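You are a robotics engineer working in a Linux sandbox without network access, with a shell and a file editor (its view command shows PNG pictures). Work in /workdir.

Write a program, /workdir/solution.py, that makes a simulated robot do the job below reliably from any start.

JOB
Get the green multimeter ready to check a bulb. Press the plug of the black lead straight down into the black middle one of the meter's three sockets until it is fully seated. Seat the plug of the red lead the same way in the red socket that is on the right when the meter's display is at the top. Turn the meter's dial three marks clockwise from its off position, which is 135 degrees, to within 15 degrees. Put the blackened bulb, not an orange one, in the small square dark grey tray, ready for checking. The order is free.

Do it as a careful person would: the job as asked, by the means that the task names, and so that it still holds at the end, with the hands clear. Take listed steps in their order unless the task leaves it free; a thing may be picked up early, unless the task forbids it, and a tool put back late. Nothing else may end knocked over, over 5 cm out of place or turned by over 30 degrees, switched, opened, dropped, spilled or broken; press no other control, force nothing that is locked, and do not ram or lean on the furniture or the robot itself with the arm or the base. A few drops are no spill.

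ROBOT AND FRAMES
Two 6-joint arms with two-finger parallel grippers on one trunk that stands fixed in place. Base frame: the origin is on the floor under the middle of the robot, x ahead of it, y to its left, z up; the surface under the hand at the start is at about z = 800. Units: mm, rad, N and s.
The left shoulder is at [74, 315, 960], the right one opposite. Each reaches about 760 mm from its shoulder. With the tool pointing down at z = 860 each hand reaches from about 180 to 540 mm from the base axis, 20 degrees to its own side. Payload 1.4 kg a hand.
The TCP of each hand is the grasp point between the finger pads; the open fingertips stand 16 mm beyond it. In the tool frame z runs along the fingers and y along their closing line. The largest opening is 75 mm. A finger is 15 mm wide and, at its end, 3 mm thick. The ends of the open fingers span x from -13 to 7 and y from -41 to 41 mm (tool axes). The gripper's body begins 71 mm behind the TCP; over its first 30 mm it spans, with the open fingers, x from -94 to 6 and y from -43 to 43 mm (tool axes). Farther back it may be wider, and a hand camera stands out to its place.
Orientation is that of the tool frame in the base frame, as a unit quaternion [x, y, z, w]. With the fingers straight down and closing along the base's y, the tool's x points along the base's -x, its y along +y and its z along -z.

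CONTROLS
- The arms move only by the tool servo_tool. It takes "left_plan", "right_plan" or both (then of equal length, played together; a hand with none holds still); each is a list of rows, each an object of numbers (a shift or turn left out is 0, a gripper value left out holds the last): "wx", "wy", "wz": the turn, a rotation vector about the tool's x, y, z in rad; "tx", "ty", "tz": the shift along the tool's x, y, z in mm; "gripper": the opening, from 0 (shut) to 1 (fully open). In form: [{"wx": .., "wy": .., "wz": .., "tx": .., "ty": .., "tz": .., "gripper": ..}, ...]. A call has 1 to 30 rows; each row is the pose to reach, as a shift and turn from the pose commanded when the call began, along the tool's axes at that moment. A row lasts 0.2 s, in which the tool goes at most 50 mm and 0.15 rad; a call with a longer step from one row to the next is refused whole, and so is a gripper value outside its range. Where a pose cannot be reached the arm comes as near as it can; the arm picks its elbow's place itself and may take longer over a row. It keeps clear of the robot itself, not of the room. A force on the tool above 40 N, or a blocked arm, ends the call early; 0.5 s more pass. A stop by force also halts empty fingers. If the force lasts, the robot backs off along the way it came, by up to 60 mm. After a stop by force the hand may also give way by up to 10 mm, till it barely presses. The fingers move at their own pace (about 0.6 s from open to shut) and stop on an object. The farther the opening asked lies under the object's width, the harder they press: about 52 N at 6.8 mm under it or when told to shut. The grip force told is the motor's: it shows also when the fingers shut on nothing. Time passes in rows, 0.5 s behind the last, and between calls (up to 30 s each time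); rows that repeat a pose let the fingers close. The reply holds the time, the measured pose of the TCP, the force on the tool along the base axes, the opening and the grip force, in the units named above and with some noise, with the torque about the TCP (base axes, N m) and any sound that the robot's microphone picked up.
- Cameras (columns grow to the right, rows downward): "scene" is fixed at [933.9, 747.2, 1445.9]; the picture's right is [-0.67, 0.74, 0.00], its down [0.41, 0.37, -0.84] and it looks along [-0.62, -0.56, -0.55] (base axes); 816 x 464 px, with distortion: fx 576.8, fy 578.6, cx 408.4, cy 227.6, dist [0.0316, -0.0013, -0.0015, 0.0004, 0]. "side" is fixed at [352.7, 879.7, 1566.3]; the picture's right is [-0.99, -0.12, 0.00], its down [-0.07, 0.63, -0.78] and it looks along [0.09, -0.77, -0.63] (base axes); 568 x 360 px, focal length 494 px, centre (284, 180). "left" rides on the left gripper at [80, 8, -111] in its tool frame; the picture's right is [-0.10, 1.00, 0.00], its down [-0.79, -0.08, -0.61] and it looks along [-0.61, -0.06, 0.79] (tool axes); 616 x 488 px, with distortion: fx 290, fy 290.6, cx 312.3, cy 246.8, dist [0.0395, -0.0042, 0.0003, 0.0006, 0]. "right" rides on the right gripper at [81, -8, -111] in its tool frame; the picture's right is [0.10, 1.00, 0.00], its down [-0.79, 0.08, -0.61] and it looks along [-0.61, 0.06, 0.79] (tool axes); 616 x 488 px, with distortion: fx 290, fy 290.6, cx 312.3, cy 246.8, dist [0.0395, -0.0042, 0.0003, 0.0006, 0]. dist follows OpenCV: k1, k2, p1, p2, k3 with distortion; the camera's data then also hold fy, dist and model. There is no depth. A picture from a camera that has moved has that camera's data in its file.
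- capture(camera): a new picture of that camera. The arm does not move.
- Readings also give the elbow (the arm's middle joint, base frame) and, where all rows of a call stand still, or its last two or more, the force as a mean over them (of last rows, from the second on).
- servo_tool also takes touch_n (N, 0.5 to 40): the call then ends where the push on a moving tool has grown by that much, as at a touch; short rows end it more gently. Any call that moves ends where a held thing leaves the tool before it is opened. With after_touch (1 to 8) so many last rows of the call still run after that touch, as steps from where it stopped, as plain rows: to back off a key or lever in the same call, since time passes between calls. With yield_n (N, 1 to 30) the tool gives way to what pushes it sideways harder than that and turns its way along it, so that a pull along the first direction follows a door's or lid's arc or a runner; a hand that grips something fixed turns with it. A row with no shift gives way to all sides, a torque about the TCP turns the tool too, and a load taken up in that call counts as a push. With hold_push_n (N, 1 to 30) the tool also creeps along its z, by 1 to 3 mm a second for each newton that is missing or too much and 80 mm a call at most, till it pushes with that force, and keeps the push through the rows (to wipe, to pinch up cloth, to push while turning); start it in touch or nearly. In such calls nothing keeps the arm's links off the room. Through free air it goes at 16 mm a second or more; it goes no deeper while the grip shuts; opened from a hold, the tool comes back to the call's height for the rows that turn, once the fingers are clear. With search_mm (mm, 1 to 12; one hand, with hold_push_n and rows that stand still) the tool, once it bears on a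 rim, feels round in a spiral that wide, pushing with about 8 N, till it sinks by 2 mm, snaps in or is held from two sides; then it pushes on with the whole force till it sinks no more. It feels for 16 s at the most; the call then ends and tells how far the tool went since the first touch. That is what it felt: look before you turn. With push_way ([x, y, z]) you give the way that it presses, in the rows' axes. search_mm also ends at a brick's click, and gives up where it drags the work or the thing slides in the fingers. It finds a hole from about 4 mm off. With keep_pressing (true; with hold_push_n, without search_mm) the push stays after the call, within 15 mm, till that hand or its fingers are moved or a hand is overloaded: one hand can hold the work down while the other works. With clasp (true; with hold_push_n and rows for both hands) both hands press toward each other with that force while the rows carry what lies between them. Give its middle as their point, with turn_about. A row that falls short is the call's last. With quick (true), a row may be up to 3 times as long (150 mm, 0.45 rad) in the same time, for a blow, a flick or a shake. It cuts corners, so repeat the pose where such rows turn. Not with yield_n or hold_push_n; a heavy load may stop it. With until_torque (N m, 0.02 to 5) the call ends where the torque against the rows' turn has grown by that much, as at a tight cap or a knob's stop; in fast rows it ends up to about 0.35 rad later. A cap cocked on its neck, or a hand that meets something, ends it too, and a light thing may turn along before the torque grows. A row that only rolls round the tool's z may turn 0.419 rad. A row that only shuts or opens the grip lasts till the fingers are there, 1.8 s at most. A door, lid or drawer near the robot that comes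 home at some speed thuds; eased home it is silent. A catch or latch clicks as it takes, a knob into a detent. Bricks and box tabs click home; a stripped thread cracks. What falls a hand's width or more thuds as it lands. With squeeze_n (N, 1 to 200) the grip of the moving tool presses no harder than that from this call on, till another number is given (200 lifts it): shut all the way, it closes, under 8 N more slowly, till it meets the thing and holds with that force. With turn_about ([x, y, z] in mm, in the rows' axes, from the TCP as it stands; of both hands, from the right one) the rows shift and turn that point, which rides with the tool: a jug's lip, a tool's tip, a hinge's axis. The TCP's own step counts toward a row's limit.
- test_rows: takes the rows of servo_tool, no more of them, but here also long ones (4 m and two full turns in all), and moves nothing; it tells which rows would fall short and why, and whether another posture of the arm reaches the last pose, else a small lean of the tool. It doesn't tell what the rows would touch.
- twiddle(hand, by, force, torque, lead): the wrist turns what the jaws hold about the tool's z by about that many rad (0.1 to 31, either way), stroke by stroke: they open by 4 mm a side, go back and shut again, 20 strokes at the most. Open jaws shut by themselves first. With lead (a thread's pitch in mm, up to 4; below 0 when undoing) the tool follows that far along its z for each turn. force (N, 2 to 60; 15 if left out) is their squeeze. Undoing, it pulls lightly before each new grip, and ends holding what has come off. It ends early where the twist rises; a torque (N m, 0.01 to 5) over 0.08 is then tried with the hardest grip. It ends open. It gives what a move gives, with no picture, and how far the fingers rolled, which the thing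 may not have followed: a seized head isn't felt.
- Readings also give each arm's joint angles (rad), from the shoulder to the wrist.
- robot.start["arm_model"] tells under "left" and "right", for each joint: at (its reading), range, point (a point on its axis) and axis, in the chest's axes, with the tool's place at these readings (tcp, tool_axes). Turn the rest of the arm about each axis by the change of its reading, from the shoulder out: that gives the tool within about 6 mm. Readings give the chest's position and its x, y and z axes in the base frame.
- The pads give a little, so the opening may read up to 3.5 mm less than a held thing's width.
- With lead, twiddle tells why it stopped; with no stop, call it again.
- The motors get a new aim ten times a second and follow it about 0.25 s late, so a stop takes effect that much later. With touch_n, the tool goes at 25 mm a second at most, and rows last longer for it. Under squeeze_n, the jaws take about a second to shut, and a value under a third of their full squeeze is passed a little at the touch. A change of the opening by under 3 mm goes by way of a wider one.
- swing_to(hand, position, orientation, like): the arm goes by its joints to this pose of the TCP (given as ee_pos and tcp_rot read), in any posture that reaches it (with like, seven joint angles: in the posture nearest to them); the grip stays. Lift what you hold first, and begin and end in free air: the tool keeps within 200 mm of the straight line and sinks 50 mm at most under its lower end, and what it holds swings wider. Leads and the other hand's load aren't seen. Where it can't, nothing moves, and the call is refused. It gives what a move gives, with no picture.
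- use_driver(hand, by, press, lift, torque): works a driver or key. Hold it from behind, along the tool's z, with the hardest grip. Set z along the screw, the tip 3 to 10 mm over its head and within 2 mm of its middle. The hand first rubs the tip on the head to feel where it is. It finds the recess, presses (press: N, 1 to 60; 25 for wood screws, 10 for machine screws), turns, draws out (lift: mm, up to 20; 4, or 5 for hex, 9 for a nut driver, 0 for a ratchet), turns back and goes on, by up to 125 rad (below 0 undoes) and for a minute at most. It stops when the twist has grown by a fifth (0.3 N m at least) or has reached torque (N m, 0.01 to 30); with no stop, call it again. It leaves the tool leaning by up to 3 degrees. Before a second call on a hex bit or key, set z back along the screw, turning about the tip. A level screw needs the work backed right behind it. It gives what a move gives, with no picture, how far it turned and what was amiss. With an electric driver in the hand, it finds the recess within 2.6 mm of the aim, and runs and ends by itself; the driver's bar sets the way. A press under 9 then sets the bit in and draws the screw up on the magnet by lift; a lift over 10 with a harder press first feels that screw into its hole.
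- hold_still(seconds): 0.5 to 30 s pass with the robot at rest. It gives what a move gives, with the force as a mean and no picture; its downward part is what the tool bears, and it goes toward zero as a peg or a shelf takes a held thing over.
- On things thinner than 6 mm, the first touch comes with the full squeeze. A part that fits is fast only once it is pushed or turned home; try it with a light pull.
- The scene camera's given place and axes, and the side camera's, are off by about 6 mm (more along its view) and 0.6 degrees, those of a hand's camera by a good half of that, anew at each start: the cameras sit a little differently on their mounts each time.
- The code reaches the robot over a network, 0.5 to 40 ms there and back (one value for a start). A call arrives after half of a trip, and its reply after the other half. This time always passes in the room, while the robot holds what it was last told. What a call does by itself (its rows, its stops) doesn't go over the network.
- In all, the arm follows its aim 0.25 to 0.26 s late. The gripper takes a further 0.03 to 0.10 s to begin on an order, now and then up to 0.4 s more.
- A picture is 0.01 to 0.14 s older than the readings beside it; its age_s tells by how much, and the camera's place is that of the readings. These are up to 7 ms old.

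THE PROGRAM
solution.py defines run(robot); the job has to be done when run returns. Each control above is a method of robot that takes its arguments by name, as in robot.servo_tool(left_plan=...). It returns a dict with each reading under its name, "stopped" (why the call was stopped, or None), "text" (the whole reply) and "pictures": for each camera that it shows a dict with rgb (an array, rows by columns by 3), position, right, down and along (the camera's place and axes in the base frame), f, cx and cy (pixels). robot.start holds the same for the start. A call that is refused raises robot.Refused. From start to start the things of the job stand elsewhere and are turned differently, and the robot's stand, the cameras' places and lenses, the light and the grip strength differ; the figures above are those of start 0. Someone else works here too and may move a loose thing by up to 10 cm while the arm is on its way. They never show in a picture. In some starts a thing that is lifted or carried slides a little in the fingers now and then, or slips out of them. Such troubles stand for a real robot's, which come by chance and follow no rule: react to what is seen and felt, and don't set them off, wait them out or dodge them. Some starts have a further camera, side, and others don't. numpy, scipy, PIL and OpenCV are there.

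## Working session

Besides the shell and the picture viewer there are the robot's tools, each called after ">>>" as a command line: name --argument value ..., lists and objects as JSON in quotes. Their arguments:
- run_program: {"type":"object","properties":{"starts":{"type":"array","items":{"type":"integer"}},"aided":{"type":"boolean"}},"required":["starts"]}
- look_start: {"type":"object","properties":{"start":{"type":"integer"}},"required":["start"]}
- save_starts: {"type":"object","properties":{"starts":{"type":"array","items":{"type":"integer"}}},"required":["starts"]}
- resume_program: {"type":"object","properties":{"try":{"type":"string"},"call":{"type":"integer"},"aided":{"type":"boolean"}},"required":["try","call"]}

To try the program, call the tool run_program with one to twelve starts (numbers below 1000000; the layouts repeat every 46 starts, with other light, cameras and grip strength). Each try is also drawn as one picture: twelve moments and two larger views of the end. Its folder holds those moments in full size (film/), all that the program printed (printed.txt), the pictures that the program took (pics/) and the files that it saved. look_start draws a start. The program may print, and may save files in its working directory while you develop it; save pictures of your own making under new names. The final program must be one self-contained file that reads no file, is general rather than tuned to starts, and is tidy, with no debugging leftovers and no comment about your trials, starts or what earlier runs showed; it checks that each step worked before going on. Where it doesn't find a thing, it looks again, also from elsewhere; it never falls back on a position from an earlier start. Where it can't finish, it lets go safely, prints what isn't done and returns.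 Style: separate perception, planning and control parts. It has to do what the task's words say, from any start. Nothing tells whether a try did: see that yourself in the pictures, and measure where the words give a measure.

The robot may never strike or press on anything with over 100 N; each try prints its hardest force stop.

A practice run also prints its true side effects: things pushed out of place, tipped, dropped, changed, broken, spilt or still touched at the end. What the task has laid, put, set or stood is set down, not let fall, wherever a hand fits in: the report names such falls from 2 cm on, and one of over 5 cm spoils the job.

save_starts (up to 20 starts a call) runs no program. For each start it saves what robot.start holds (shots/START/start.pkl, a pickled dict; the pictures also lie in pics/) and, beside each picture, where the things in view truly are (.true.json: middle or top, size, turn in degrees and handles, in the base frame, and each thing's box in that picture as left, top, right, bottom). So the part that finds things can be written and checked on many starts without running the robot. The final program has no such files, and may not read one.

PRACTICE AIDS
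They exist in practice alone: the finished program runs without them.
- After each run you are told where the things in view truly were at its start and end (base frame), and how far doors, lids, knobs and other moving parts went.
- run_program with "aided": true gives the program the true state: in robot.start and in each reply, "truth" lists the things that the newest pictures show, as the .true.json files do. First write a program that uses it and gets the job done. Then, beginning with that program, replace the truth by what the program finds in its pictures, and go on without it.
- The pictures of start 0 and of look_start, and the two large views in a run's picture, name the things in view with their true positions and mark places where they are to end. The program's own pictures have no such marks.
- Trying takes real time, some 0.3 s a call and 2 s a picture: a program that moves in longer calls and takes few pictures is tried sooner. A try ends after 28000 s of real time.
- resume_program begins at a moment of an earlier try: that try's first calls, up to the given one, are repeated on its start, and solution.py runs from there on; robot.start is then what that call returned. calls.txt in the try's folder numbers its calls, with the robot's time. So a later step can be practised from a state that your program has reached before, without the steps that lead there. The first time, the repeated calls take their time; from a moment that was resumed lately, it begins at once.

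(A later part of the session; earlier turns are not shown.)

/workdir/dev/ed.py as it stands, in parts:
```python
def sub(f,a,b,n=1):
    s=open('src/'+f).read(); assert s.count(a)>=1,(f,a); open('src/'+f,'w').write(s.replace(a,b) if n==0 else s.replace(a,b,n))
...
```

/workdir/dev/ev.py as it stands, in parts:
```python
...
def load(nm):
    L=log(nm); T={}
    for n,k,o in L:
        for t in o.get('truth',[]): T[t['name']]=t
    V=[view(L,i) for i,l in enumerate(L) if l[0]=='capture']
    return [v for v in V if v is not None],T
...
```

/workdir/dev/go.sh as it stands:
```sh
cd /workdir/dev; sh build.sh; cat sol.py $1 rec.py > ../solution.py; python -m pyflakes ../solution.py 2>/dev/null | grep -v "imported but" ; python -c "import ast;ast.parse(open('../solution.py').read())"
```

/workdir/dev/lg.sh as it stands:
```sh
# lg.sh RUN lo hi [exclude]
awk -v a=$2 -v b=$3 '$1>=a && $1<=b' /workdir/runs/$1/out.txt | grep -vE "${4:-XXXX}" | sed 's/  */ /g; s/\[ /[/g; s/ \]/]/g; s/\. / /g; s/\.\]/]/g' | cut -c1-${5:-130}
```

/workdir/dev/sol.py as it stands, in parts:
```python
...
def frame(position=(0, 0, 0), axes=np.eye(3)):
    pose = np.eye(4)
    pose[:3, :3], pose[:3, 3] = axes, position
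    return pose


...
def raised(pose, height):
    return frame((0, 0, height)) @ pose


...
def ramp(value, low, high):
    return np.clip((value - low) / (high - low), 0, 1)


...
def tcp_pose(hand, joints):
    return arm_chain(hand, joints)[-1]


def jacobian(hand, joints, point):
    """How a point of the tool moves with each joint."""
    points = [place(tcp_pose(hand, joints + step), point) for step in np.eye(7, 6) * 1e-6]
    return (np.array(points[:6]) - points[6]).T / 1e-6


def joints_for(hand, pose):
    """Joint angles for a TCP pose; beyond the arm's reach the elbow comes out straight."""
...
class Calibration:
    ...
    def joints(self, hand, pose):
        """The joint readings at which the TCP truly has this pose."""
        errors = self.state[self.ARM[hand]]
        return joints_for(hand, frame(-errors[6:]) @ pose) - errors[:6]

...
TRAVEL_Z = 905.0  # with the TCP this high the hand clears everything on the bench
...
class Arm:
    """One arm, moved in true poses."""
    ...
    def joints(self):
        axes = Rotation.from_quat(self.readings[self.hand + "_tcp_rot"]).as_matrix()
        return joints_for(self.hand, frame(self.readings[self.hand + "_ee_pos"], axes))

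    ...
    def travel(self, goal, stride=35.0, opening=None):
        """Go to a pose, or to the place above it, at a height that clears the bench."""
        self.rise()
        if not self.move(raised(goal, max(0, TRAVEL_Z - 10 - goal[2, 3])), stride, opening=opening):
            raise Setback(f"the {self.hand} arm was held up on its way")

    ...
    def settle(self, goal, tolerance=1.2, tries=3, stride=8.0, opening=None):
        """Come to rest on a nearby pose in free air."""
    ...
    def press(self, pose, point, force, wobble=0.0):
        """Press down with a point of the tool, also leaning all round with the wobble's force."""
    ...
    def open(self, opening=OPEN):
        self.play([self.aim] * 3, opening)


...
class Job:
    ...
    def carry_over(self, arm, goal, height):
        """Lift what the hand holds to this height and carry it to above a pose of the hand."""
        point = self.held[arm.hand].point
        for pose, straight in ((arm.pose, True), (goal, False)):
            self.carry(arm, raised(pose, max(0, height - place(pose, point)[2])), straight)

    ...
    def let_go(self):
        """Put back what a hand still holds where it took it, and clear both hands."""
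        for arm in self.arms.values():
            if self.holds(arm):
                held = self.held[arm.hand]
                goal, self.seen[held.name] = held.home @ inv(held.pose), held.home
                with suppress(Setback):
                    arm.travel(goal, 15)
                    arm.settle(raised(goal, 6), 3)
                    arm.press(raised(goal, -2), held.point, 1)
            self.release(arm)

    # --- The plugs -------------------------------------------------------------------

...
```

```bash
cd /workdir/dev; sh lg.sh 026_start57 60 110 "meter fit|TRUE" 150 | head -60; cat src/e_planning.py
```

```text
60 follow red 0.82 43 0.81 [1.3 -0.2 0.5 -0.8 0.1 -1.8]
62 grip left 5.7 30.8
67 settled [-1.6 0.4 -2.2]
68 settled [0.3 0.1 0.1]
69 settled [-0 0.3 -1]
69 plug grasp lean 49 skew 0 trail -180 tail -236
70 follow red 0.66 16 0.64 [2.5 -9 -1.4 -11.4 -5.8 6]
72 settled [-1.4 -0.7 -1.8]
73 follow red 0.58 14 0.44 [1.1 9.5 2.8 18.9 2.5 0.6]
74 settled [-0.7 -1 -0.7]
75 follow red 0.66 18 0.53 [-0.1 4 0.2 6.1 3 1.7]
76 grip left 8.9 53.2
78 follow red 0.52 10 0.5 [-0 0.1 0.5 0 0.4 0.6]
82 follow red 0.7 16 0.8 [0.1 -0.1 0.8 -0.1 1.5 0.5]
83 settled [-0 0.7 1.3]
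84 follow red 0.69 16 0.8 [-0.1 -0.1 0.8 -0.1 1.3 0.1]
87 settled [1 0.7 -0.1]
88 follow red 0.69 16 0.8 [-0.7 -0.1 0.7 -0.1 1.8 -0.2]
94 landed [0 0] [-0.9 -3.6 -2]
96 pressed [0.1 -5.5 -1]
99 settled [0.4 -0.8 -1.1]
100 follow red 0.71 17 0.85 [-0.9 -0.1 0.7 -0.1 2.2 0.4]
106 landed [-0 3.3] [-0.8 0.7 -6.8]
108 pressed [-1.9 -4.5 -1.3]


# ======================================================================================
# Planning
# ======================================================================================

TRAVEL_Z = 905.0  # with the TCP this high the hand clears everything on the bench
CARRY_Z = 868.0  # with its pin this high a carried plug does
LEAD_Z = 935.0  # and from this height its lead hangs clear of what lies near
PRESSING_REACH = 645.0  # farther from its shoulder the soft arm cannot press a plug home
LEADS_FROM = np.array([WORK_AREA[1, 0], 250.0])  # the leads come from the far left of the bench
Box = namedtuple("Box", "pose half")


def box(pose, middle, half):
    return Box(pose @ frame(middle), np.array(half, float))


def plug_boxes(plug):
    return [box(plug, (0, 0, PLUG_HEIGHT / 2), (4.6, 4.6, PLUG_HEIGHT / 2)),
            box(plug, (14, 0, TAIL_HEIGHT), (14, 3, 3.5))]


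def meter_boxes(meter, seated=()):
    """First the sweep of the dial's bar, then its disc, the case, the buttons, the seated plugs."""
    return [box(meter, DIAL, (19, 19, 14)), box(meter, DIAL, (19, 19, 4.5)),
            box(meter, (0, 0, -19), (*METER_HALF, 20)), box(meter, (0, 26.5, 0), (34, 7, 6)),
            *(part for plug in seated for part in plug_boxes(meter @ plug))]


def tray_boxes(tray):
    return [box(tray @ turn("z", k * np.pi / 2), (TRAY_HALF - 2, 0, 0),
                (2, TRAY_HALF, TRAY_HEIGHT / 2)) for k in range(4)]


@cache
def hand_points(hand, opening):
    """Points all over a hand, in the tool frame."""
    lines = [np.linspace(a, b, 7) for part in hand_parts(hand, opening)
             for a, b in combinations(part, 2)]
    return np.unique(np.vstack(lines).round(1), axis=0)


def gaps(points, boxes):
    """How far each point is from the nearest box."""
    return np.min([(np.abs(place(inv(b.pose), points)) - b.half).max(1) for b in boxes], 0)


def fingertip_pose(point, heading, lean):
    """The tool pose that puts the lowest part of the fingertips at this point."""
    lowest = np.array([np.clip(1 + 12 * lean, -5, 6.8), 0, 15])
    pose = tool_pose(point, heading, lean) @ frame(-lowest)
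    return raised(pose, point[2] - place(pose, FINGER)[:, 2].min())


def plug_hold(heading, lean):
    """The tool's pose in a plug's frame for a hold on its barrel."""
    return fingertip_pose(18.5 * UP, heading, lean)


def tail_hold(plug, cant, lean, heading):
    """The tool's pose in a lying plug's frame for a hold from above on its tail."""
    along = 17 - 2.5 * np.cos(heading) + 6 * abs(np.sin(heading))  # clear of the barrel
    spot = frame(place(plug, (along, 0, TAIL_HEIGHT))) @ turn("z", bearing(plug[:, 0]) + heading)
    return inv(plug) @ spot @ turn("x", cant) @ fingertip_pose(-2.5 * UP, 0, lean)


def loose_hold(hold):
    """From a hold on a standing plug, the tool's pose with the fingers upright round its tail."""
    root, cant = TAIL_HEIGHT * UP, np.arctan2(hold[1, 2], -hold[2, 2])
    upright = frame(root + [8, 0, 0]) @ turn("x", -cant) @ frame(-root) @ hold
    return raised(upright, PIN_LENGTH - place(upright, FINGER)[:, 2].min())


def globe_hold(heading, lean, cant):
    """The tool's pose in a bulb's frame for a hold on its globe, canted to one side."""
    return turn("z", heading) @ turn("x", cant) @ fingertip_pose((8 * abs(cant) - 8) * UP, 0, lean)


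def park_pose(hand):
    return tool_pose((290, 390 * SIDE[hand], 960), 0.35 * SIDE[hand], 0.2)


def cheapest(options, trouble):
    """The rest of the option whose first entry, its cost, is least."""
    best = min(options, key=lambda option: option[0], default=[np.inf])
    if best[0] == np.inf:
        raise Stuck(trouble)
    return best[1:] if len(best) > 2 else best[1]


class HoleSearch:
    """Weighs where a socket's hole is, from where a pin was set down round its expected place."""

    SPOTS = np.moveaxis(np.mgrid[-10:10.1:0.25, -5:5.1:0.25], 0, -1)
    TOUCH = -1.0  # the height at which a pin reads when it stands on the meter's face

    def __init__(self, to_camera):
        self.slope = to_camera[2] / to_camera[0]
        self.aims, self.tips = [], []

    @property
    def face(self):
        return np.percentile([tip[2] for tip in self.tips], 70) if self.tips else self.TOUCH

    def sunk(self, tip):
        return self.face - tip[2] > 2.4

    def aim(self):
        """Where to set the pin down next, allowing for how it strayed the last times."""
        odds = (1 + ((self.SPOTS / [3.5, 1.8])**2).sum(-1))**-2.5
        if self.tips:  # a pin that reads too high or low was misjudged along the sight line
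            surprise = self.SPOTS[..., 0] * self.slope - (self.face - self.TOUCH)
            odds *= 0.03 + np.exp(-0.5 * (surprise / 1.0)**2)
        for tip in self.tips:
            near = np.exp(-(norm(self.SPOTS - tip[:2], axis=-1) / 1.4)**4)
            odds *= 1 + near * (3 if self.sunk(tip) else -0.9)
        best = self.SPOTS.reshape(-1, 2)[cv2.GaussianBlur(odds, (0, 0), 3).argmax()]
        strays = [tip[:2] - aim for aim, tip in zip(self.aims, self.tips)][-4:]
        self.aims.append(best - sum(strays) / (len(strays) + 0.7))
        return np.r_[self.aims[-1], self.face]


class Planner:
    """Chooses poses that an arm reaches with room to spare and that touch nothing."""

    def __init__(self, calibration):
        self.calibration = calibration

    def slack(self, hand, pose):
        """How far the joints are from their limits at this pose."""
        joints = self.calibration.joints(hand, pose)
        return np.minimum(joints - JOINT_LOW, JOINT_HIGH - joints).min()

    def cost(self, hand, pose, opening, boxes, lift=12.0):
        """How awkward it is to come down into a pose; infinite where that cannot be done."""
        slack = min(self.slack(hand, pose), self.slack(hand, raised(pose, lift)))
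        if slack < 0.04:
            return np.inf
        points = hand_points(hand, opening)
        placed = place(pose, points)
        room = np.minimum(gaps(placed, boxes), placed[:, 2] - BENCH_Z + 4)
        room = (room - 0.035 * norm(points, axis=1)).min()
        return np.inf if room < 0 else 0.15 / slack + 2 / (1 + room)

    def viewpoint(self, hand, target, swing, distance):
        """A pose high over the bench from which the hand's camera has the target in sight."""
        spot = camera_mount(hand)[:3, 3] + distance * np.array([-0.27, 0, 0.96])
        outward = bearing(target - arm_root(hand))
        options = []
        for lean, share, back in product(range(-5, 51, 5), (1, 0.5, 0), range(0, 451, 30)):
            pose = tool_pose(target, outward + share * swing, lean * DEG) @ frame(-spot)
            pose[:3, 3] -= back * turn("z", outward)[:3, 0]
            pose[2, 3] = max(pose[2, 3], TRAVEL_Z - 10)
            if self.slack(hand, pose) > 0.1:
                options.append((abs(lean - 5) + 25 * (1 - share) + back / 2, pose))
        return cheapest(options, "no place to look from")

    def dial_stroke(self, meters, angles, seated):
        """The hand, its opening and its poses that take the dial's bar through these places of
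        the meter and these angles, as far as one hold allows."""
        options = []
        for hand, quarter, lean in product(SIDE, range(4), range(0, 51, 5)):
            opening = 60 if quarter % 2 else 28  # across the bar's ends, or its sides
            poses = [meter @ fingertip_pose(DIAL + 7 * UP, quarter * np.pi / 2 - angle, lean * DEG)
                     for meter, angle in zip(meters, angles)]
            costs = list(takewhile(np.isfinite, (
                self.cost(hand, pose, opening, meter_boxes(meter, seated)[1:])
                for meter, pose in zip(meters, poses))))
            count = len(costs) if len(costs) == len(poses) else (len(costs) - 1) // 3 * 3 + 1
            if count > 1:
                options.append((max(costs[:count]) + lean / 30 + 1.5 * (quarter % 2) - 0.4 * count,
                                hand, opening, np.array(poses[:count])))
        return cheapest(options, "the dial is out of reach")

    def meter_shift(self, tray):
        """How the meter must be moved for the left hand to be able to press the plugs home."""
        meter = self.calibration.meter()
        sockets = place(meter, [SOCKETS["black"], SOCKETS["red"]]) - arm_root("left")
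        if norm(sockets[:, :2], axis=1).max() < PRESSING_REACH:
            return np.zeros(3)
        rim = place(meter, square(1, 9) * [*METER_HALF, 0] - 28 * UP)
        options = []
        for shift in (length * way for length in range(20, 151, 5) for way in ring(36)):
            if norm((sockets + shift)[:, :2], axis=1).max() < PRESSING_REACH - 20:
                room = 99 if tray is None else gaps(rim + shift, [box(tray, 0, [TRAY_HALF] * 3)]).min()
                options.append((norm(shift) + 2 * max(0, 10 - room), shift))
        return cheapest(options, "the meter is out of reach")

    def seating(self, colour, hold, trail, seated):
        """For a hold on a plug, options of cost and its seat on the meter.

        trail is the tail's heading less the hand's. The lead should run straight back to
        where it comes from: wound round, it would fall across the sockets."""
        meter = self.calibration.meter()
        socket = place(meter, SOCKETS[colour] * [1, 1, 0] - SEATED_DEPTH * UP)
        other = place(meter, SOCKETS["red" if colour == "black" else "black"])
        taken = [part for plug in seated for part in plug_boxes(meter @ plug)]
        outward = bearing(socket - arm_root("left"))
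        for swing in np.arange(-110, 111, 10) * DEG:
            yaw = outward + swing - heading_of(hold)
            plug = frame(socket) @ turn("z", yaw)
            toward_other = abs(wrap(yaw - bearing(other - socket)))
            tail = place(plug, between((5, 0, TAIL_HEIGHT), (30, 0, TAIL_HEIGHT), 6))
            if toward_other > 40 * DEG and (not taken or gaps(tail, taken).min() > 5):
                wound = outward + swing + trail - bearing(LEADS_FROM - socket[:2])
                cost = self.cost("left", plug @ hold, 17, meter_boxes(meter, seated), 20)
                blocking = (2 if taken else 20) * ramp(toward_other, 90 * DEG, 40 * DEG)
                yield cost + 0.3 * swing**2 + 0.5 * wound**2 + blocking, inv(meter) @ plug

    def plug_grasp(self, colour, plug, tail, seated, boxes, facing=None):
        """The hold and trail that are best both for taking a standing plug and for seating it.

        The closing fingers turn a plug whose tail lies askew between them. Fingers that are
        round the tail already must keep their heading: facing."""
        outward = bearing(plug[:3, 3] - arm_root("left"))
        options = []
        leans = np.arange(5, 53, 4) * DEG if plug[2, 2] > np.cos(40 * DEG) else ()
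        for trail, lean in product(np.arange(-2, 3) * np.pi, leans):
            skews = [skew for skew in np.arange(-60, 61, 10) * DEG
                     if abs(tail + skew - trail - outward) < JOINT_HIGH[5]
                     and (facing is None or skew == 0 and np.cos(tail - trail - facing) > 0)]
            seats = self.seating(colour, plug_hold(-trail, lean), trail, seated) if skews else ()
            later = min((seat[0] for seat in seats), default=np.inf)
            for skew in skews if later < np.inf else ():
                hold = plug_hold(skew - trail, lean)
                options.append((later + self.cost("left", plug @ hold, 36, boxes) + 8 * skew**2
                                + 3 * (lean - 25 * DEG)**2 + 0.5 * abs(trail), hold, trail))
        return cheapest(options, f"there is no way to grip the {colour} plug")

    def bench_spot_cost(self, spot, home):
        """How awkward it is to work at a spot on the bench; home is where a plug once stood."""
        bench_edge = min(home[0, 3], self.calibration.meter()[0, 3]) - 30  # or nearer still
        cost = norm(spot - home[:3, 3]) / 200 + 3 * ramp(norm(spot - arm_root("left")), 560, 720)
        return cost if spot[0] > bench_edge else np.inf

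    def standings(self, plug, home, boxes):
        """Options of cost and a pose on the bench in which a fallen plug is upright, or nearly so.

        From where it lies or once stood, it is swung round a point along its lead and drawn away
        from there: bent, the lead would throw it over again."""
        roll = np.arctan2(plug[2, 1], plug[2, 2])
        rests = {0.0} | {roll - np.clip(roll, -most * DEG, most * DEG) for most in (60, 72)}
        swings = np.arange(-90, 91, 15) * DEG
        for base, pull, swing, rest in product((plug, home), range(0, 121, 40), swings, rests):
            heading = bearing(2 * base[:3, 0] + np.cross(base[:3, 1], UP))
            anchor = frame(place(base, PLUG_HEAD)) @ turn("z", heading) @ frame((100, 0, 0))
            stand = anchor @ turn("z", swing) @ frame((-100 - pull, 0, 0)) @ turn("x", rest)
            soles = place(stand, PLUG_FEET[:, :3])[:, 2] - PLUG_FEET[:, 3]
            stand = raised(stand, BENCH_Z - soles.min())
            if gaps(place(stand, between((-10, 0, 0), (pull + 40, 0, 0), 8)), boxes).min() > 20:
                cost = pull / 100 + swing**2 + 5 * abs(rest)
                yield cost + self.bench_spot_cost(stand[:3, 3], home), stand @ frame(-PLUG_HEAD)

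    def righting(self, plug, home, boxes):
        """For a plug that lies badly: how to take it, the hold once shut, where to stand it."""
        grips = [(0, partial(plug_hold, lean=lean * DEG)) for lean in range(-30, 61, 15)]
        if abs(plug[2, 1]) > 0.6 or plug[2, 2] < -0.5:
            grips = [((lean / 20)**2 + 2 * abs(cant), partial(tail_hold, plug, cant, lean * DEG))
                     for cant in (-0.2, 0, 0.2) for lean in range(0, 46, 15)]
        stands, options = list(self.standings(plug, home, boxes)), []
        for (cost, grip), end in product(grips, (0, np.pi)):
            taking, skew = min((self.cost("left", plug @ grip(end + skew), 24, boxes) + 4 * skew**2,
                                skew) for skew in np.arange(-45, 46, 15) * DEG)
            take, hold = grip(end + skew), grip(end)
            for later, stand in stands if taking < np.inf else ():
                later += self.cost("left", stand @ hold, 19, boxes, 30)
                if later < np.inf:
                    loose = level(stand, BENCH_Z) @ loose_hold(hold)
                    later += min(5, self.cost("left", loose, 19, boxes))
                    options.append((cost + taking + later, take, hold, stand))
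        return cheapest(options, "no way to stand a plug up")

    def lead_pull(self, pieces, plug, home, boxes):
        """The tool's poses to take a lead near its plug and to lay it down on the open bench."""
        options = []
        for (merit, piece), end, skew, lean in product(pieces, (0, np.pi), (-0.6, 0, 0.6),
                                                       (0, 0.25, 0.5, 0.7)):
            if merit > 0.6:
                take = level(piece, BENCH_Z) @ fingertip_pose(np.zeros(3), end + skew, lean)
                cost = self.cost("left", take, 40, boxes) + 3 * lean + 2 * abs(skew) - 5 * merit
                options.append((cost + norm((piece - plug)[:2, 3]) / 25, take))
        take, options = cheapest(options, "a plug cannot be taken, nor can its lead"), []
        for distance, way, swing in product(range(0, 121, 40), ring(12), (-0.8, 0, 0.8)):
            spot = np.r_[home[:2, 3], BENCH_Z + 12] + distance * way
            lay = fingertip_pose(spot, heading_of(take) + swing, 0.2)
            options.append((self.cost("left", lay, 20, boxes) + self.bench_spot_cost(spot, home)
                            + swing**2 + 5 * ramp(gaps([spot], boxes)[0], 120, 30), lay))
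        return take, cheapest(options, "there is no room to lay a lead down")

    def bulb_placings(self, hold, tray):
        """Options of cost and the tool's pose with the bulb lying in the tray."""
        boxes = meter_boxes(self.calibration.meter()) + tray_boxes(tray)
        for yaw in np.arange(0, 360, 15) * DEG:
            bulb = level(tray, BENCH_Z + TRAY_FLOOR + GLOBE_RADIUS) @ turn("z", yaw) @ frame(-BULB_MIDDLE)
            swing = wrap(heading_of(bulb @ hold) - bearing(tray[:3, 3] - arm_root("right")))
            yield self.cost("right", bulb @ hold, 33, boxes, 35) + 0.2 * swing**2, bulb @ hold

    def bulb_grasp(self, bulb, tray, view):
        """The tool's pose in the frame of the levelled bulb, for a hold on its globe."""
        bulb = level(bulb, bulb[2, 3])
        boxes = meter_boxes(self.calibration.meter()) + tray_boxes(tray)
        options = []
        for end, skew, lean, cant in product((0, np.pi), np.arange(-45, 46, 15) * DEG,
                                             np.arange(0, 41, 8) * DEG, np.arange(-20, 21, 10) * DEG):
            hold = globe_hold(end + skew, lean, cant)
            cost = self.cost("right", bulb @ hold, 39, boxes + [box(bulb, (25, 0, -4), (9, 7, 7))])
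            if cost < np.inf:
                points = place(bulb @ hold, hand_points("right", 39))
                low = view.pixels(points[points[:, 2] < BENCH_Z + 42])
                cost += 30 * sample(view.blurred("black", 2), low).mean()
                options.append((cost + 3 * skew**2 + 2 * lean + 8 * cant**2, hold))
        options.sort(key=lambda option: option[0])
        return cheapest(((cost + min(c for c, _ in self.bulb_placings(hold, tray)), hold)
                         for cost, hold in options[:40]), "no way to take the bulb to the tray")
```

```bash
cd /workdir/dev; cat > k7.py <<'EOF'
import sys,glob,pickle,re
from sol import *
np.set_printoptions(suppress=True,precision=2,linewidth=200)
for pat in sys.argv[1:]:
  for d in sorted(glob.glob(f'../runs/{pat}*')):
    try: log=pickle.load(open(d+'/log.pkl','rb'))
    except Exception: continue
    L=open(d+'/out.txt').read().split('\n')
    last=None;n=0;rows=[]
    for l in L:
        if 'plug grasp lean' in l: rows.append([l.split()[4],None,0])
        if ' landed ' in l and rows:
            i=int(l.split()[0]); r=log[i][2]
            q=joints_for('left',frame(r['left_ee_pos'],Rotation.from_quat(r['left_tcp_rot']).as_matrix()))
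            T=tcp_pose('left',q); pt=inv(T)[:3,:3]@np.array([0,0,-18.5])+np.array([3,0,15])
            J=jacobian('left',q,pt)
            a=np.linalg.inv(J[:,[1,3,4]]); b=np.linalg.inv(J[:,[2,3,4]])
            rows[-1][1]=(np.abs(a).max(1)*1000).round(1),(np.abs(b).max(1)*1000).round(1),q.round(1); rows[-1][2]+=1
    for r in rows:
        if r[1]: print(d[8:],'lean',r[0],'taps',r[2],*r[1])
EOF
python k7.py 019 026
```

```text
019_start490 lean 29 taps 2 [2.1 3.2 3.8] [4.3 5.2 3.8] [-0.7  0.8  1.3  0.6 -0.2 -0.4]
019_start490 lean 29 taps 6 [2.1 2.9 3.7] [4.  3.8 3.7] [-0.7  1.   0.8  1.2 -0.4 -1.3]
019_start533 lean 29 taps 1 [2.1 2.9 4.1] [4.1 4.6 4.1] [-0.9  0.8  1.1  0.9 -0.4 -0.8]
019_start533 lean 29 taps 1 [2.2 2.8 4.1] [4.  4.3 4.1] [-0.9  0.8  1.1  1.1 -0.5 -1.2]
019_start572 lean 21 taps 1 [2.7 3.  3.7] [4.5 5.9 3.7] [-0.7  0.4  1.7  0.7 -0.2 -0.7]
019_start572 lean 25 taps 1 [2.8 2.9 3.9] [4.9 6.7 3.9] [-0.7  0.3  1.9  0.5  0.2  0.5]
019_start616 lean 13 taps 1 [2.1 3.  4.2] [4.  3.9 4.2] [-0.6  1.   0.8  1.2 -0.1 -0.5]
019_start616 lean 45 taps 5 [2.5 3.3 5. ] [4.9 6.8 5. ] [-0.4  0.6  1.6  0.5  0.7  0.8]
019_start654 lean 41 taps 1 [1.9 4.3 4.9] [4.  5.7 4.9] [-0.3  1.1  0.7  0.7 -0.3 -0.4]
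019_start654 lean 45 taps 2 [1.9 4.5 4.8] [4.2 6.4 4.8] [-0.4  1.   0.9  0.6 -0.3 -0.4]
019_start697 lean 33 taps 1 [2.  3.2 3.6] [4.1 4.4 3.6] [-0.8  0.9  1.   0.8 -0.4 -0.7]
019_start697 lean 37 taps 6 [2.1 2.9 4.3] [4.2 4.8 4.3] [-0.6  0.8  1.2  0.8  0.5  0.8]
019_start769 lean 29 taps 1 [2.4 3.  4.1] [4.4 5.5 4.1] [-0.9  0.6  1.5  0.7 -0.3 -0.6]
019_start769 lean 17 taps 1 [2.3 2.7 3.7] [4.  4.7 3.7] [-0.9  0.7  1.3  1.  -0.1 -0.6]
019_start816 lean 33 taps 2 [2.  3.2 3.6] [4.1 4.6 3.6] [-0.8  0.9  1.1  0.8 -0.4 -0.8]
019_start816 lean 33 taps 2 [2.1 3.  4.2] [4.1 4.7 4.2] [-0.6  0.8  1.1  0.9  0.5  0.8]
019_start863 lean 17 taps 2 [3.3 3.  4.2] [4.1 5.5 4.2] [-0.5  0.3  1.9  1.1 -0.2 -1.7]
019_start863 lean 25 taps 3 [3.3 3.3 4.6] [4.5 6.1 4.6] [-0.4  0.2  2.   0.7  0.4  1. ]
019_start875 lean 13 taps 1 [2.2 3.  4. ] [4.  4.2 4. ] [-0.9  0.8  1.1  1.  -0.1 -0.6]
019_start875 lean 17 taps 2 [2.3 3.  3.9] [4.1 4.6 3.9] [-0.9  0.7  1.3  0.9 -0.1 -0.7]
019_start922 lean 29 taps 1 [2.5 3.5 4.2] [4.7 6.1 4.2] [-0.6  0.5  1.7  0.6 -0.3 -0.6]
019_start922 lean 25 taps 2 [2.5 3.1 4.3] [4.1 4.9 4.3] [-0.5  0.6  1.4  1.   0.3  1. ]
019_start969 lean 25 taps 1 [2.9 3.2 3.8] [4.8 6.5 3.8] [-0.7  0.3  1.9  0.5 -0.2 -0.5]
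019_start969 lean 25 taps 2 [2.9 3.1 4.2] [4.4 5.8 4.2] [-0.5  0.3  1.8  0.8  0.4  1.1]
026_start48 lean 29 taps 1 [2.5 3.5 4.2] [4.6 6.  4.2] [-0.6  0.5  1.6  0.6 -0.3 -0.6]
026_start48 lean 29 taps 2 [2.6 3.2 4.6] [4.3 5.4 4.6] [-0.4  0.5  1.6  0.8  0.5  1. ]
026_start49 lean 25 taps 1 [2.9 3.1 3.8] [4.7 6.4 3.8] [-0.7  0.3  1.9  0.6 -0.2 -0.5]
026_start49 lean 25 taps 4 [2.9 3.1 4.2] [4.4 5.9 4.2] [-0.5  0.4  1.8  0.8  0.4  1.1]
026_start52 lean 45 taps 4 [1.9 3.4 4.9] [4.  5.2 4.9] [-0.5  1.1  0.8  0.8  0.7  0.8]
026_start52 lean 33 taps 1 [1.9 3.  4.2] [4.  4.  4.2] [-0.6  1.   0.8  0.9  0.4  0.5]
026_start57 lean 49 taps 14 [2.  3.1 4.8] [4.  3.8 4.8] [-0.5  1.2  0.5  1.4  0.8  1.4]
026_start57 lean 37 taps 1 [2.1 3.7 4.2] [4.  5.  4.2] [-0.7  0.9  1.   1.  -0.7 -1. ]
026_start57 lean 33 taps 5 [2.  3.1 4.1] [4.  3.4 4.1] [-0.6  1.2  0.4  1.5 -0.5 -1.3]
026_start60 lean 45 taps 7 [1.8 4.1 4.4] [3.8 5.4 4.4] [-0.5  1.1  0.6  0.7 -0.2 -0.4]
026_start60 lean 49 taps 14 [1.8 4.8 4.4] [4.4 7.6 4.4] [-0.6  1.   0.9  0.4 -0.3 -0.4]
026_start60 lean 49 taps 14 [1.8 4.8 4.5] [4.1 7.2 4.5] [-0.6  1.1  0.8  0.5 -0.5 -0.6]
026_start60 lean 45 taps 7 [1.9 4.5 4.5] [4.2 6.8 4.5] [-0.5  1.   0.9  0.5 -0.3 -0.4]
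```

```bash
cd /workdir/dev; grep -n "JOINT_LOW =\|JOINT_HIGH =" src/a_geometry.py; cat > k8.py <<'EOF'
import sys,pickle
from sol import *
np.set_printoptions(suppress=True,precision=3,linewidth=200)
log=pickle.load(open(f'../runs/{sys.argv[1]}/log.pkl','rb'))
for i in range(int(sys.argv[2]),int(sys.argv[3])+1):
    n,k,r=log[i]
    if n!='servo_tool': continue
    q=joints_for('left',frame(r['left_ee_pos'],Rotation.from_quat(r['left_tcp_rot']).as_matrix()))
    row=k['left_plan'][-1]
    print(i,len(k['left_plan']),q,np.array(r['left_contact_force']),np.array([row[x] for x in Arm.ROW_KEYS]))
EOF
python k8.py 026_start57 86 128
```

```text
112:JOINT_LOW = np.array([-2.5, -1.53, 0.40, -1.53, -1.53, -2.05])
113:JOINT_HIGH = np.array([2.5, 2.05, 3.05, 1.53, 1.53, 2.05])
86 12 [-0.53   1.15   0.555  1.325  0.799  1.344] [-0.5  0.2 -0.7] [ 0.  0.  0. -0. -0. -0.]
87 12 [-0.53   1.161  0.524  1.337  0.792  1.341] [-9.9  3.9 -1.1] [-1.639  1.334 -1.078 -0.004  0.001  0.003]
89 9 [-0.531  1.158  0.514  1.336  0.791  1.334] [ 5.5 -2.7  1.1] [-0.583  0.6    0.138 -0.002 -0.003  0.002]
90 9 [-0.531  1.152  0.533  1.328  0.792  1.336] [ 1.7 -0.4 -0.6] [ 0.765 -0.837 -0.186  0.002  0.004 -0.003]
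91 9 [-0.533  1.158  0.512  1.329  0.789  1.334] [0.6 0.  0.3] [-0.28   2.586  0.008 -0.008 -0.     0.008]
92 9 [-0.531  1.145  0.545  1.32   0.788  1.336] [-0.2  0.7 -0.8] [ 1.065 -2.685 -0.241  0.008  0.005 -0.009]
93 9 [-0.532  1.162  0.505  1.328  0.787  1.339] [ 2.2 -0.4  0.2] [-1.495  4.275  0.263 -0.013 -0.007  0.014]
94 6 [-0.53   1.171  0.534  1.307  0.798  1.336] [-0.4  1.2  4. ] [20.961 -4.552 19.044  0.038  0.009 -0.039]
95 18 [-0.529  1.17   0.522  1.303  0.791  1.336] [ 6.3 -2.4  6.7] [10.003 -1.443 -0.092 -0.003  0.044 -0.011]
97 5 [-0.53   1.16   0.545  1.288  0.796  1.333] [-5.5  2.2 -1. ] [-26.932   8.07  -18.427  -0.044  -0.052   0.049]
98 3 [-0.527  1.187  0.472  1.333  0.798  1.336] [ 9.7 -5.  -0.1] [-5.    -0.715 -2.906  0.001 -0.005  0.   ]
99 12 [-0.533  1.177  0.495  1.349  0.793  1.338] [ 0.7  0.  -0.3] [ 1.839 -6.264  0.65   0.022  0.006 -0.01 ]
101 9 [-0.532  1.167  0.495  1.35   0.794  1.341] [-5.1  1.8 -1. ] [-0.863 -0.075  0.224  0.001 -0.005  0.   ]
102 9 [-0.532  1.178  0.482  1.359  0.795  1.341] [ 1.3 -0.9 -0.4] [-0.439 -0.311  0.119  0.001 -0.003 -0.001]
103 9 [-0.532  1.185  0.453  1.379  0.801  1.342] [ 3.3 -1.9  1.1] [ 0.257 -1.711 -0.04   0.005  0.001 -0.006]
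104 9 [-0.532  1.159  0.527  1.351  0.799  1.341] [-8.7  4.5 -2.2] [ 0.736 -3.833 -0.148  0.012  0.003 -0.013]
105 9 [-0.533  1.193  0.452  1.354  0.799  1.341] [ 4.6 -1.6  1.6] [-1.928  9.867  0.109 -0.031 -0.006  0.033]
106 6 [-0.528  1.24   0.418  1.386  0.817  1.346] [ 7.3 -2.9  4.4] [24.621 -5.408 22.029  0.044  0.01  -0.046]
107 18 [-0.527  1.212  0.458  1.347  0.814  1.341] [ 7.2 -1.8  7.4] [10.168 -1.998 -0.44   0.009  0.037 -0.019]
109 5 [-0.527  1.232  0.418  1.369  0.819  1.341] [-1.7  0.1  0.4] [-28.363   6.586 -17.793  -0.045  -0.057   0.05 ]
110 30 [-0.528  1.237  0.399  1.37   0.819  1.341] [ 0.5 -0.2 -0.4] [-1.248  0.086 -0.895  0.001 -0.001 -0.001]
111 30 [-0.527  1.239  0.386  1.38   0.819  1.341] [ 4.9 -2.9  0.5] [-1.183  0.091 -0.845  0.001 -0.001 -0.001]
112 30 [-0.527  1.181  0.474  1.346  0.819  1.341] [-5.2  2.5  0.7] [-0.503 -2.055 -1.128  0.001 -0.001 -0.   ]
113 30 [-0.527  1.212  0.421  1.378  0.82   1.339] [ 3.7 -1.1  0.5] [-0.85   0.054 -0.607  0.    -0.001 -0.   ]
114 30 [-0.528  1.222  0.409  1.384  0.819  1.34 ] [ 1.6 -0.3  0.9] [-0.61   0.041 -0.434  0.    -0.001 -0.   ]
115 30 [-0.527  1.201  0.429  1.37   0.82   1.337] [ 1.9 -1.1  0.5] [-0.335  0.023 -0.238  0.    -0.    -0.   ]
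116 19 [-0.528  1.192  0.461  1.354  0.819  1.337] [-4.8  3.  -0.2] [-0.06   0.004 -0.043  0.    -0.    -0.   ]
117 12 [-0.534  1.189  0.451  1.37   0.791  1.337] [-1.2  0.6 -0.6] [-0.445 -2.686 -0.9    0.001  0.024  0.005]
118 12 [-0.531  1.168  0.498  1.345  0.797  1.342] [ 7.  -2.9  0.7] [ 1.994 -1.306  2.046  0.007 -0.002 -0.001]
119 12 [-0.535  1.214  0.427  1.388  0.796  1.349] [0.4 0.2 0. ] [ 1.044 -0.688  2.193  0.007  0.003 -0.003]
121 9 [-0.535  1.168  0.521  1.348  0.792  1.346] [-7.2  3.6 -1.7] [ 1.522 -3.054 -0.362  0.009  0.008 -0.011]
122 9 [-0.535  1.207  0.44   1.339  0.787  1.348] [ 3.6 -2.   0. ] [-2.529 12.557  0.09  -0.04  -0.008  0.041]
123 9 [-0.535  1.216  0.424  1.395  0.786  1.344] [-0.4  0.4 -0.1] [  1.984 -10.59   -0.548   0.033   0.008  -0.035]
124 9 [-0.535  1.191  0.478  1.377  0.792  1.349] [-0.5  0.7 -0.4] [ 0.233 -2.281 -0.028  0.007  0.    -0.007]
125 9 [-0.534  1.212  0.432  1.374  0.791  1.35 ] [ 2.1 -0.6 -0.1] [-1.348  6.741  0.128 -0.021 -0.005  0.022]
126 6 [-0.534  1.213  0.444  1.365  0.794  1.344] [ 5.5 -1.1  4.7] [14.216 -2.935 13.098  0.026  0.006 -0.027]
127 18 [-0.537  1.221  0.44   1.373  0.787  1.339] [0.7 0.1 5.6] [14.124 -3.898  3.862  0.01   0.046 -0.022]
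```

```bash
cd /workdir/dev; python k8.py 026_start57 344 358; sh lg.sh 026_start57 344 358 "meter fit" 170
```

```text
344 6 [-0.531  1.222  0.451  1.414  0.798  1.351] [-1.6  1.9  1.7] [13.15  -2.053 12.103  0.024  0.005 -0.025]
345 17 [-0.528  1.155  0.551  1.324  0.805  1.349] [-9.7  4.1  4.4] [21.505 -4.313  9.535  0.024  0.053 -0.032]
347 8 [-0.527  1.157  0.551  1.329  0.813  1.349] [-5.8  2.4 -1.4] [-31.201   7.288 -21.325  -0.062  -0.069   0.065]
348 4 [-0.524  1.196  0.458  1.394  0.813  1.356] [ 8.5 -4.8  0.5] [-4.534 -1.26  -3.853  0.005 -0.007 -0.006]
349 3 [-0.524  1.149  0.433  1.452  0.813  1.357] [ 0.4 -0.2  0.4] [-17.675  -8.803 -19.852  -0.     -0.     -0.   ]
350 25 [-0.127  0.709  1.365  0.568  0.646  0.444] [ 4.1 -0.7 -0.4] [ 156.112   12.44  -144.021   -0.645   -0.123   -0.906]
351 22 [-0.126  0.761  1.475  0.376  0.648  0.431] [-3.1  0.2  0.3] [37.212 13.808 38.372 -0.     0.    -0.   ]
352 12 [-0.125  0.763  1.469  0.386  0.644  0.431] [-0.4  0.2  0.7] [ 4.475  1.422  0.238 -0.007  0.014 -0.007]
353 12 [-0.124  0.758  1.482  0.374  0.639  0.429] [1.8 0.2 2.9] [ 3.805  0.801  0.686 -0.005  0.009 -0.002]
354 4 [-0.123  0.76   1.481  0.372  0.64   0.431] [ 0.2 -0.2  6.4] [14.322  2.571  8.    -0.001  0.027 -0.011]
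355 3 [-0.125  0.761  1.487  0.361  0.618  0.436] [-1.4 -0.5  4.7] [0. 0. 0. 0. 0. 0.]
356 9 [-0.125  0.716  1.34   0.637  0.611  0.441] [-0.4 -0.2 -2.5] [-51.77  -19.921 -55.28   -0.     -0.      0.   ]
357 3 [-0.124  0.714  1.341  0.637  0.61   0.44 ] [ 1.3 -0.3 -1.2] [-0.  0. -0. -0.  0. -0.]
344 landed [0.6 2.1] [2.4 13 -9.4]
346 pressed [1.6 4.3 -1.1]
348 SETBACK the red plug did not find its socket
350 TRUE black lead plug [461.0, 247.0, 816.0] 13.0 3
350 TRUE green multimeter [493.0, 102.0, 819.0] -2.0 0
350 TRUE red lead plug [540.0, 149.0, 875.0] -139.0 15
350 TRUE red bench probe [612.0, 58.0, 805.0] -159.0 5
351 TRUE red lead plug [543.0, 148.0, 830.0] -138.0 14
353 settled [1.6 -1.1 3.8]
355 TRUE red lead plug [548.0, 138.0, 827.0] -137.0 62
356 TRUE green multimeter [484.0, 100.0, 819.0] 3.0 0
356 TRUE red lead plug [538.0, 141.0, 828.0] -135.0 63
358 STEP redTraceback (most recent call last):
  File "/workdir/dev/k8.py", line 9, in <module>
    row=k['left_plan'][-1]
        ~^^^^^^^^^^^^^
KeyError: 'left_plan'
```

```bash
cd /workdir/dev; grep -E "STEP|SETBACK|pressed|pushed|righting|DRAW|expected|DROP|grasp|TRUE.*meter" ../runs/026_start60/out.txt | sed 's/  */ /g' | cut -c1-70 | tr '\n' ';'
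```

```text
6 TRUE green multimeter [530.0, -30.0, 819.0] 87.0 0;14 plug grasp lean 45 skew 0 trail -180 tail -214;28 DROP;31 SETBACK the red plug slipped out of the fingers;34 STEP red;49 SETBACK there is no way to grip the red plug;49 righting [534. 29. 802. 14. 92. 120.] [530. 104. 800. 3. 18. 160.] ;67 plug grasp lean 45 skew 0 trail -180 tail -199;95 pressed [ 0.9 -2.2 -4.3];97 pushed 12 False 3.67 107.87;112 pressed [ 1.1 -1.2 -4.4];125 pressed [-3. 0.6 -4.3];139 pressed [-2. -1.1 -4.5];153 pressed [-2.5 1.1 -4.5];167 pressed [-5.7 2.4 -4.7];181 pressed [ 7.9 -0.8 -10. ];183 pushed 12 False 7.85 101.14;185 pushed 15 True 12.64 0.0;187 pushed 18 True 12.24 0.0;215 plug grasp lean 49 skew 10 trail 0 tail -115;228 DROP;231 SETBACK the black plug slipped out of the fingers;234 STEP black;253 plug grasp lean 49 skew 0 trail 0 tail -100;282 pressed [ 2.1 -2.3 -2.1];296 pressed [ 3. -1.4 -2. ];307 pressed [-0.6 1.4 -2.1];319 pressed [ 1.3 1. -2.1];332 pressed [ 0.5 -1.1 -2.2];345 pressed [-0.2 -0.1 -2. ];354 TRUE green multimeter [534.0, -22.0, 819.0] 91.0 0;355 pressed [-3.7 3.7 -3.1];369 pressed [-0.5 -1.6 -1.9];380 pressed [ 3.1 -0.4 -2.1];394 pressed [-0.5 -0.8 -2.1];407 pressed [ 0.9 0.1 -2.4];419 pressed [-2.1 0.4 -2. ];432 pressed [ 2.2 -0.7 -2. ];444 pressed [ 3.3 -0.3 -2.1];446 SETBACK the black plug did not find its socket;454 STEP black;466 plug grasp lean 49 skew 0 trail 0 tail -105;495 pressed [-0.6 1.1 -2.1];505 pressed [ 2.5 -0.4 -2.1];519 pressed [ 1.3 -2.4 -2. ];531 pressed [ 0.4 -0.5 -2. ];544 TRUE green multimeter [540.0, -19.0, 819.0] 92.0 0;545 pressed [-0.1 1.1 -2. ];559 pressed [-1.4 -0.2 -2.2];571 pressed [ 3.1 -0.1 -2. ];581 pressed [ 3.8 0.2 -1.9];594 pressed [-0.5 3.1 -2. ];606 pressed [ 1.7 1.3 -2. ];617 TRUE green multimeter [540.0, -12.0, 819.0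] 95.0 0;618 pressed [-3.9 0.4 -2.2];631 pressed [-2.2 -1.7 -2.2];645 pressed [-1. 0. -2.1];659 pressed [ 1.5 -3.9 -2.1];661 SETBACK the black plug did not find its socket;669 STEP black;681 plug grasp lean 45 skew -10 trail 180 tail 254;708 pressed [-4.6 3.1 -0.8];719 TRUE green multimeter [542.0, -5.0, 819.0] 98.0 0;720 pressed [ 1.2 -1.7 -0.5];734 pressed [-1.9 0.1 -0.7];748 pressed [-0.6 -0.9 -0.6];761 pressed [ 7.9 -3.9 -7.6];763 pushed 12 False 11.78 108.65;765 pushed 15 False 6.23 0.0;767 pushed 18 False 5.24 0.0;768 TRUE green multimeter [549.0, -3.0, 819.0] 99.0 0;769 pushed 22 False 5.08 0.0;771 pushed 26 False 4.98 0.0;773 pushed 30 False 4.83 0.0;776 TRUE green multimeter [540.0, -1.0, 819.0] 102.0 0;788 pressed [ 4.4 -2.1 -9.1];790 pushed 12 False 13.32 108.98;792 pushed 15 False 14.62 116.1;794 pushed 18 False 14.12 118.08;796 pushed 22 False 14.82 118.68;798 pushed 26 False 6.73 0.0;799 TRUE green multimeter [547.0, -4.0, 819.0] 101.0 0;800 pushed 30 False 8.02 0.0;803 TRUE green multimeter [539.0, -2.0, 819.0] 103.0 0;808 TRUE green multimeter [542.0, -4.0, 825.0] 101.0 4;814 TRUE green multimeter [539.0, -2.0, 819.0] 103.0 0;815 pressed [ 4.9 -2. -14.3];817 pushed 12 False 18.2 105.75;819 pushed 15 False 19.19 112.52;821 pushed 18 False 19.49 113.34;823 pushed 22 False 19.3 115.46;825 pushed 26 False 19.49 116.88;827 pushed 30 False 13.93 0.0;
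```

```bash
cd /workdir/dev; cat ed.py; cp -r src src_026; cat > e.py <<'EOF'
from ed import *
sub(G,'''                held = self.held[arm.hand]
                goal, self.seen[held.name] = held.home @ inv(held.pose), held.home
                with suppress(Setback):
                    arm.travel(goal, 15)
                    arm.settle(raised(goal, 6), 3)
                    arm.press(raised(goal, -2), held.point, 1)
''','''                held = self.held[arm.hand]
                goal = held.home @ inv(held.pose)
                with suppress(Setback):
                    if norm((goal - arm.pose)[:2, 3]) > 15:
                        self.carry_over(arm, goal, TRAVEL_Z)
                    self.seen[held.name] = held.home
                    arm.settle(raised(goal, 6), 3)
                    arm.press(raised(goal, -2), held.point, 1)
''')
sub(E,'''                yield cost + 0.3 * swing**2 + 0.5 * wound**2 + blocking, inv(meter) @ plug
''','''                stretched = 4 * ramp(self.calibration.joints("left", plug @ hold)[2], 0.7, 0.4)
                yield (cost + 0.3 * swing**2 + 0.5 * wound**2 + blocking + stretched,
                       inv(meter) @ plug)
''')
EOF
python e.py; sh go.sh none.py; grep -n "def ramp" -A4 src/*.py
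```

```text
def sub(f,a,b,n=1):
    s=open('src/'+f).read(); assert s.count(a)>=1,(f,a); open('src/'+f,'w').write(s.replace(a,b) if n==0 else s.replace(a,b,n))
def cut(f,a,b,new):
    s=open('src/'+f).read(); i=s.index(a); j=s.index(b,i) if b else len(s); open('src/'+f,'w').write(s[:i]+new+s[j:])
A,B,C,D,E,F,G='a_geometry.py b_view.py c_things.py d_calibration.py e_planning.py f_control.py g_job.py'.split()
src/a_geometry.py:91:def ramp(value, low, high):
src/a_geometry.py-92-    return np.clip((value - low) / (high - low), 0, 1)
src/a_geometry.py-93-
src/a_geometry.py-94-
src/a_geometry.py-95-def ring(count):
```

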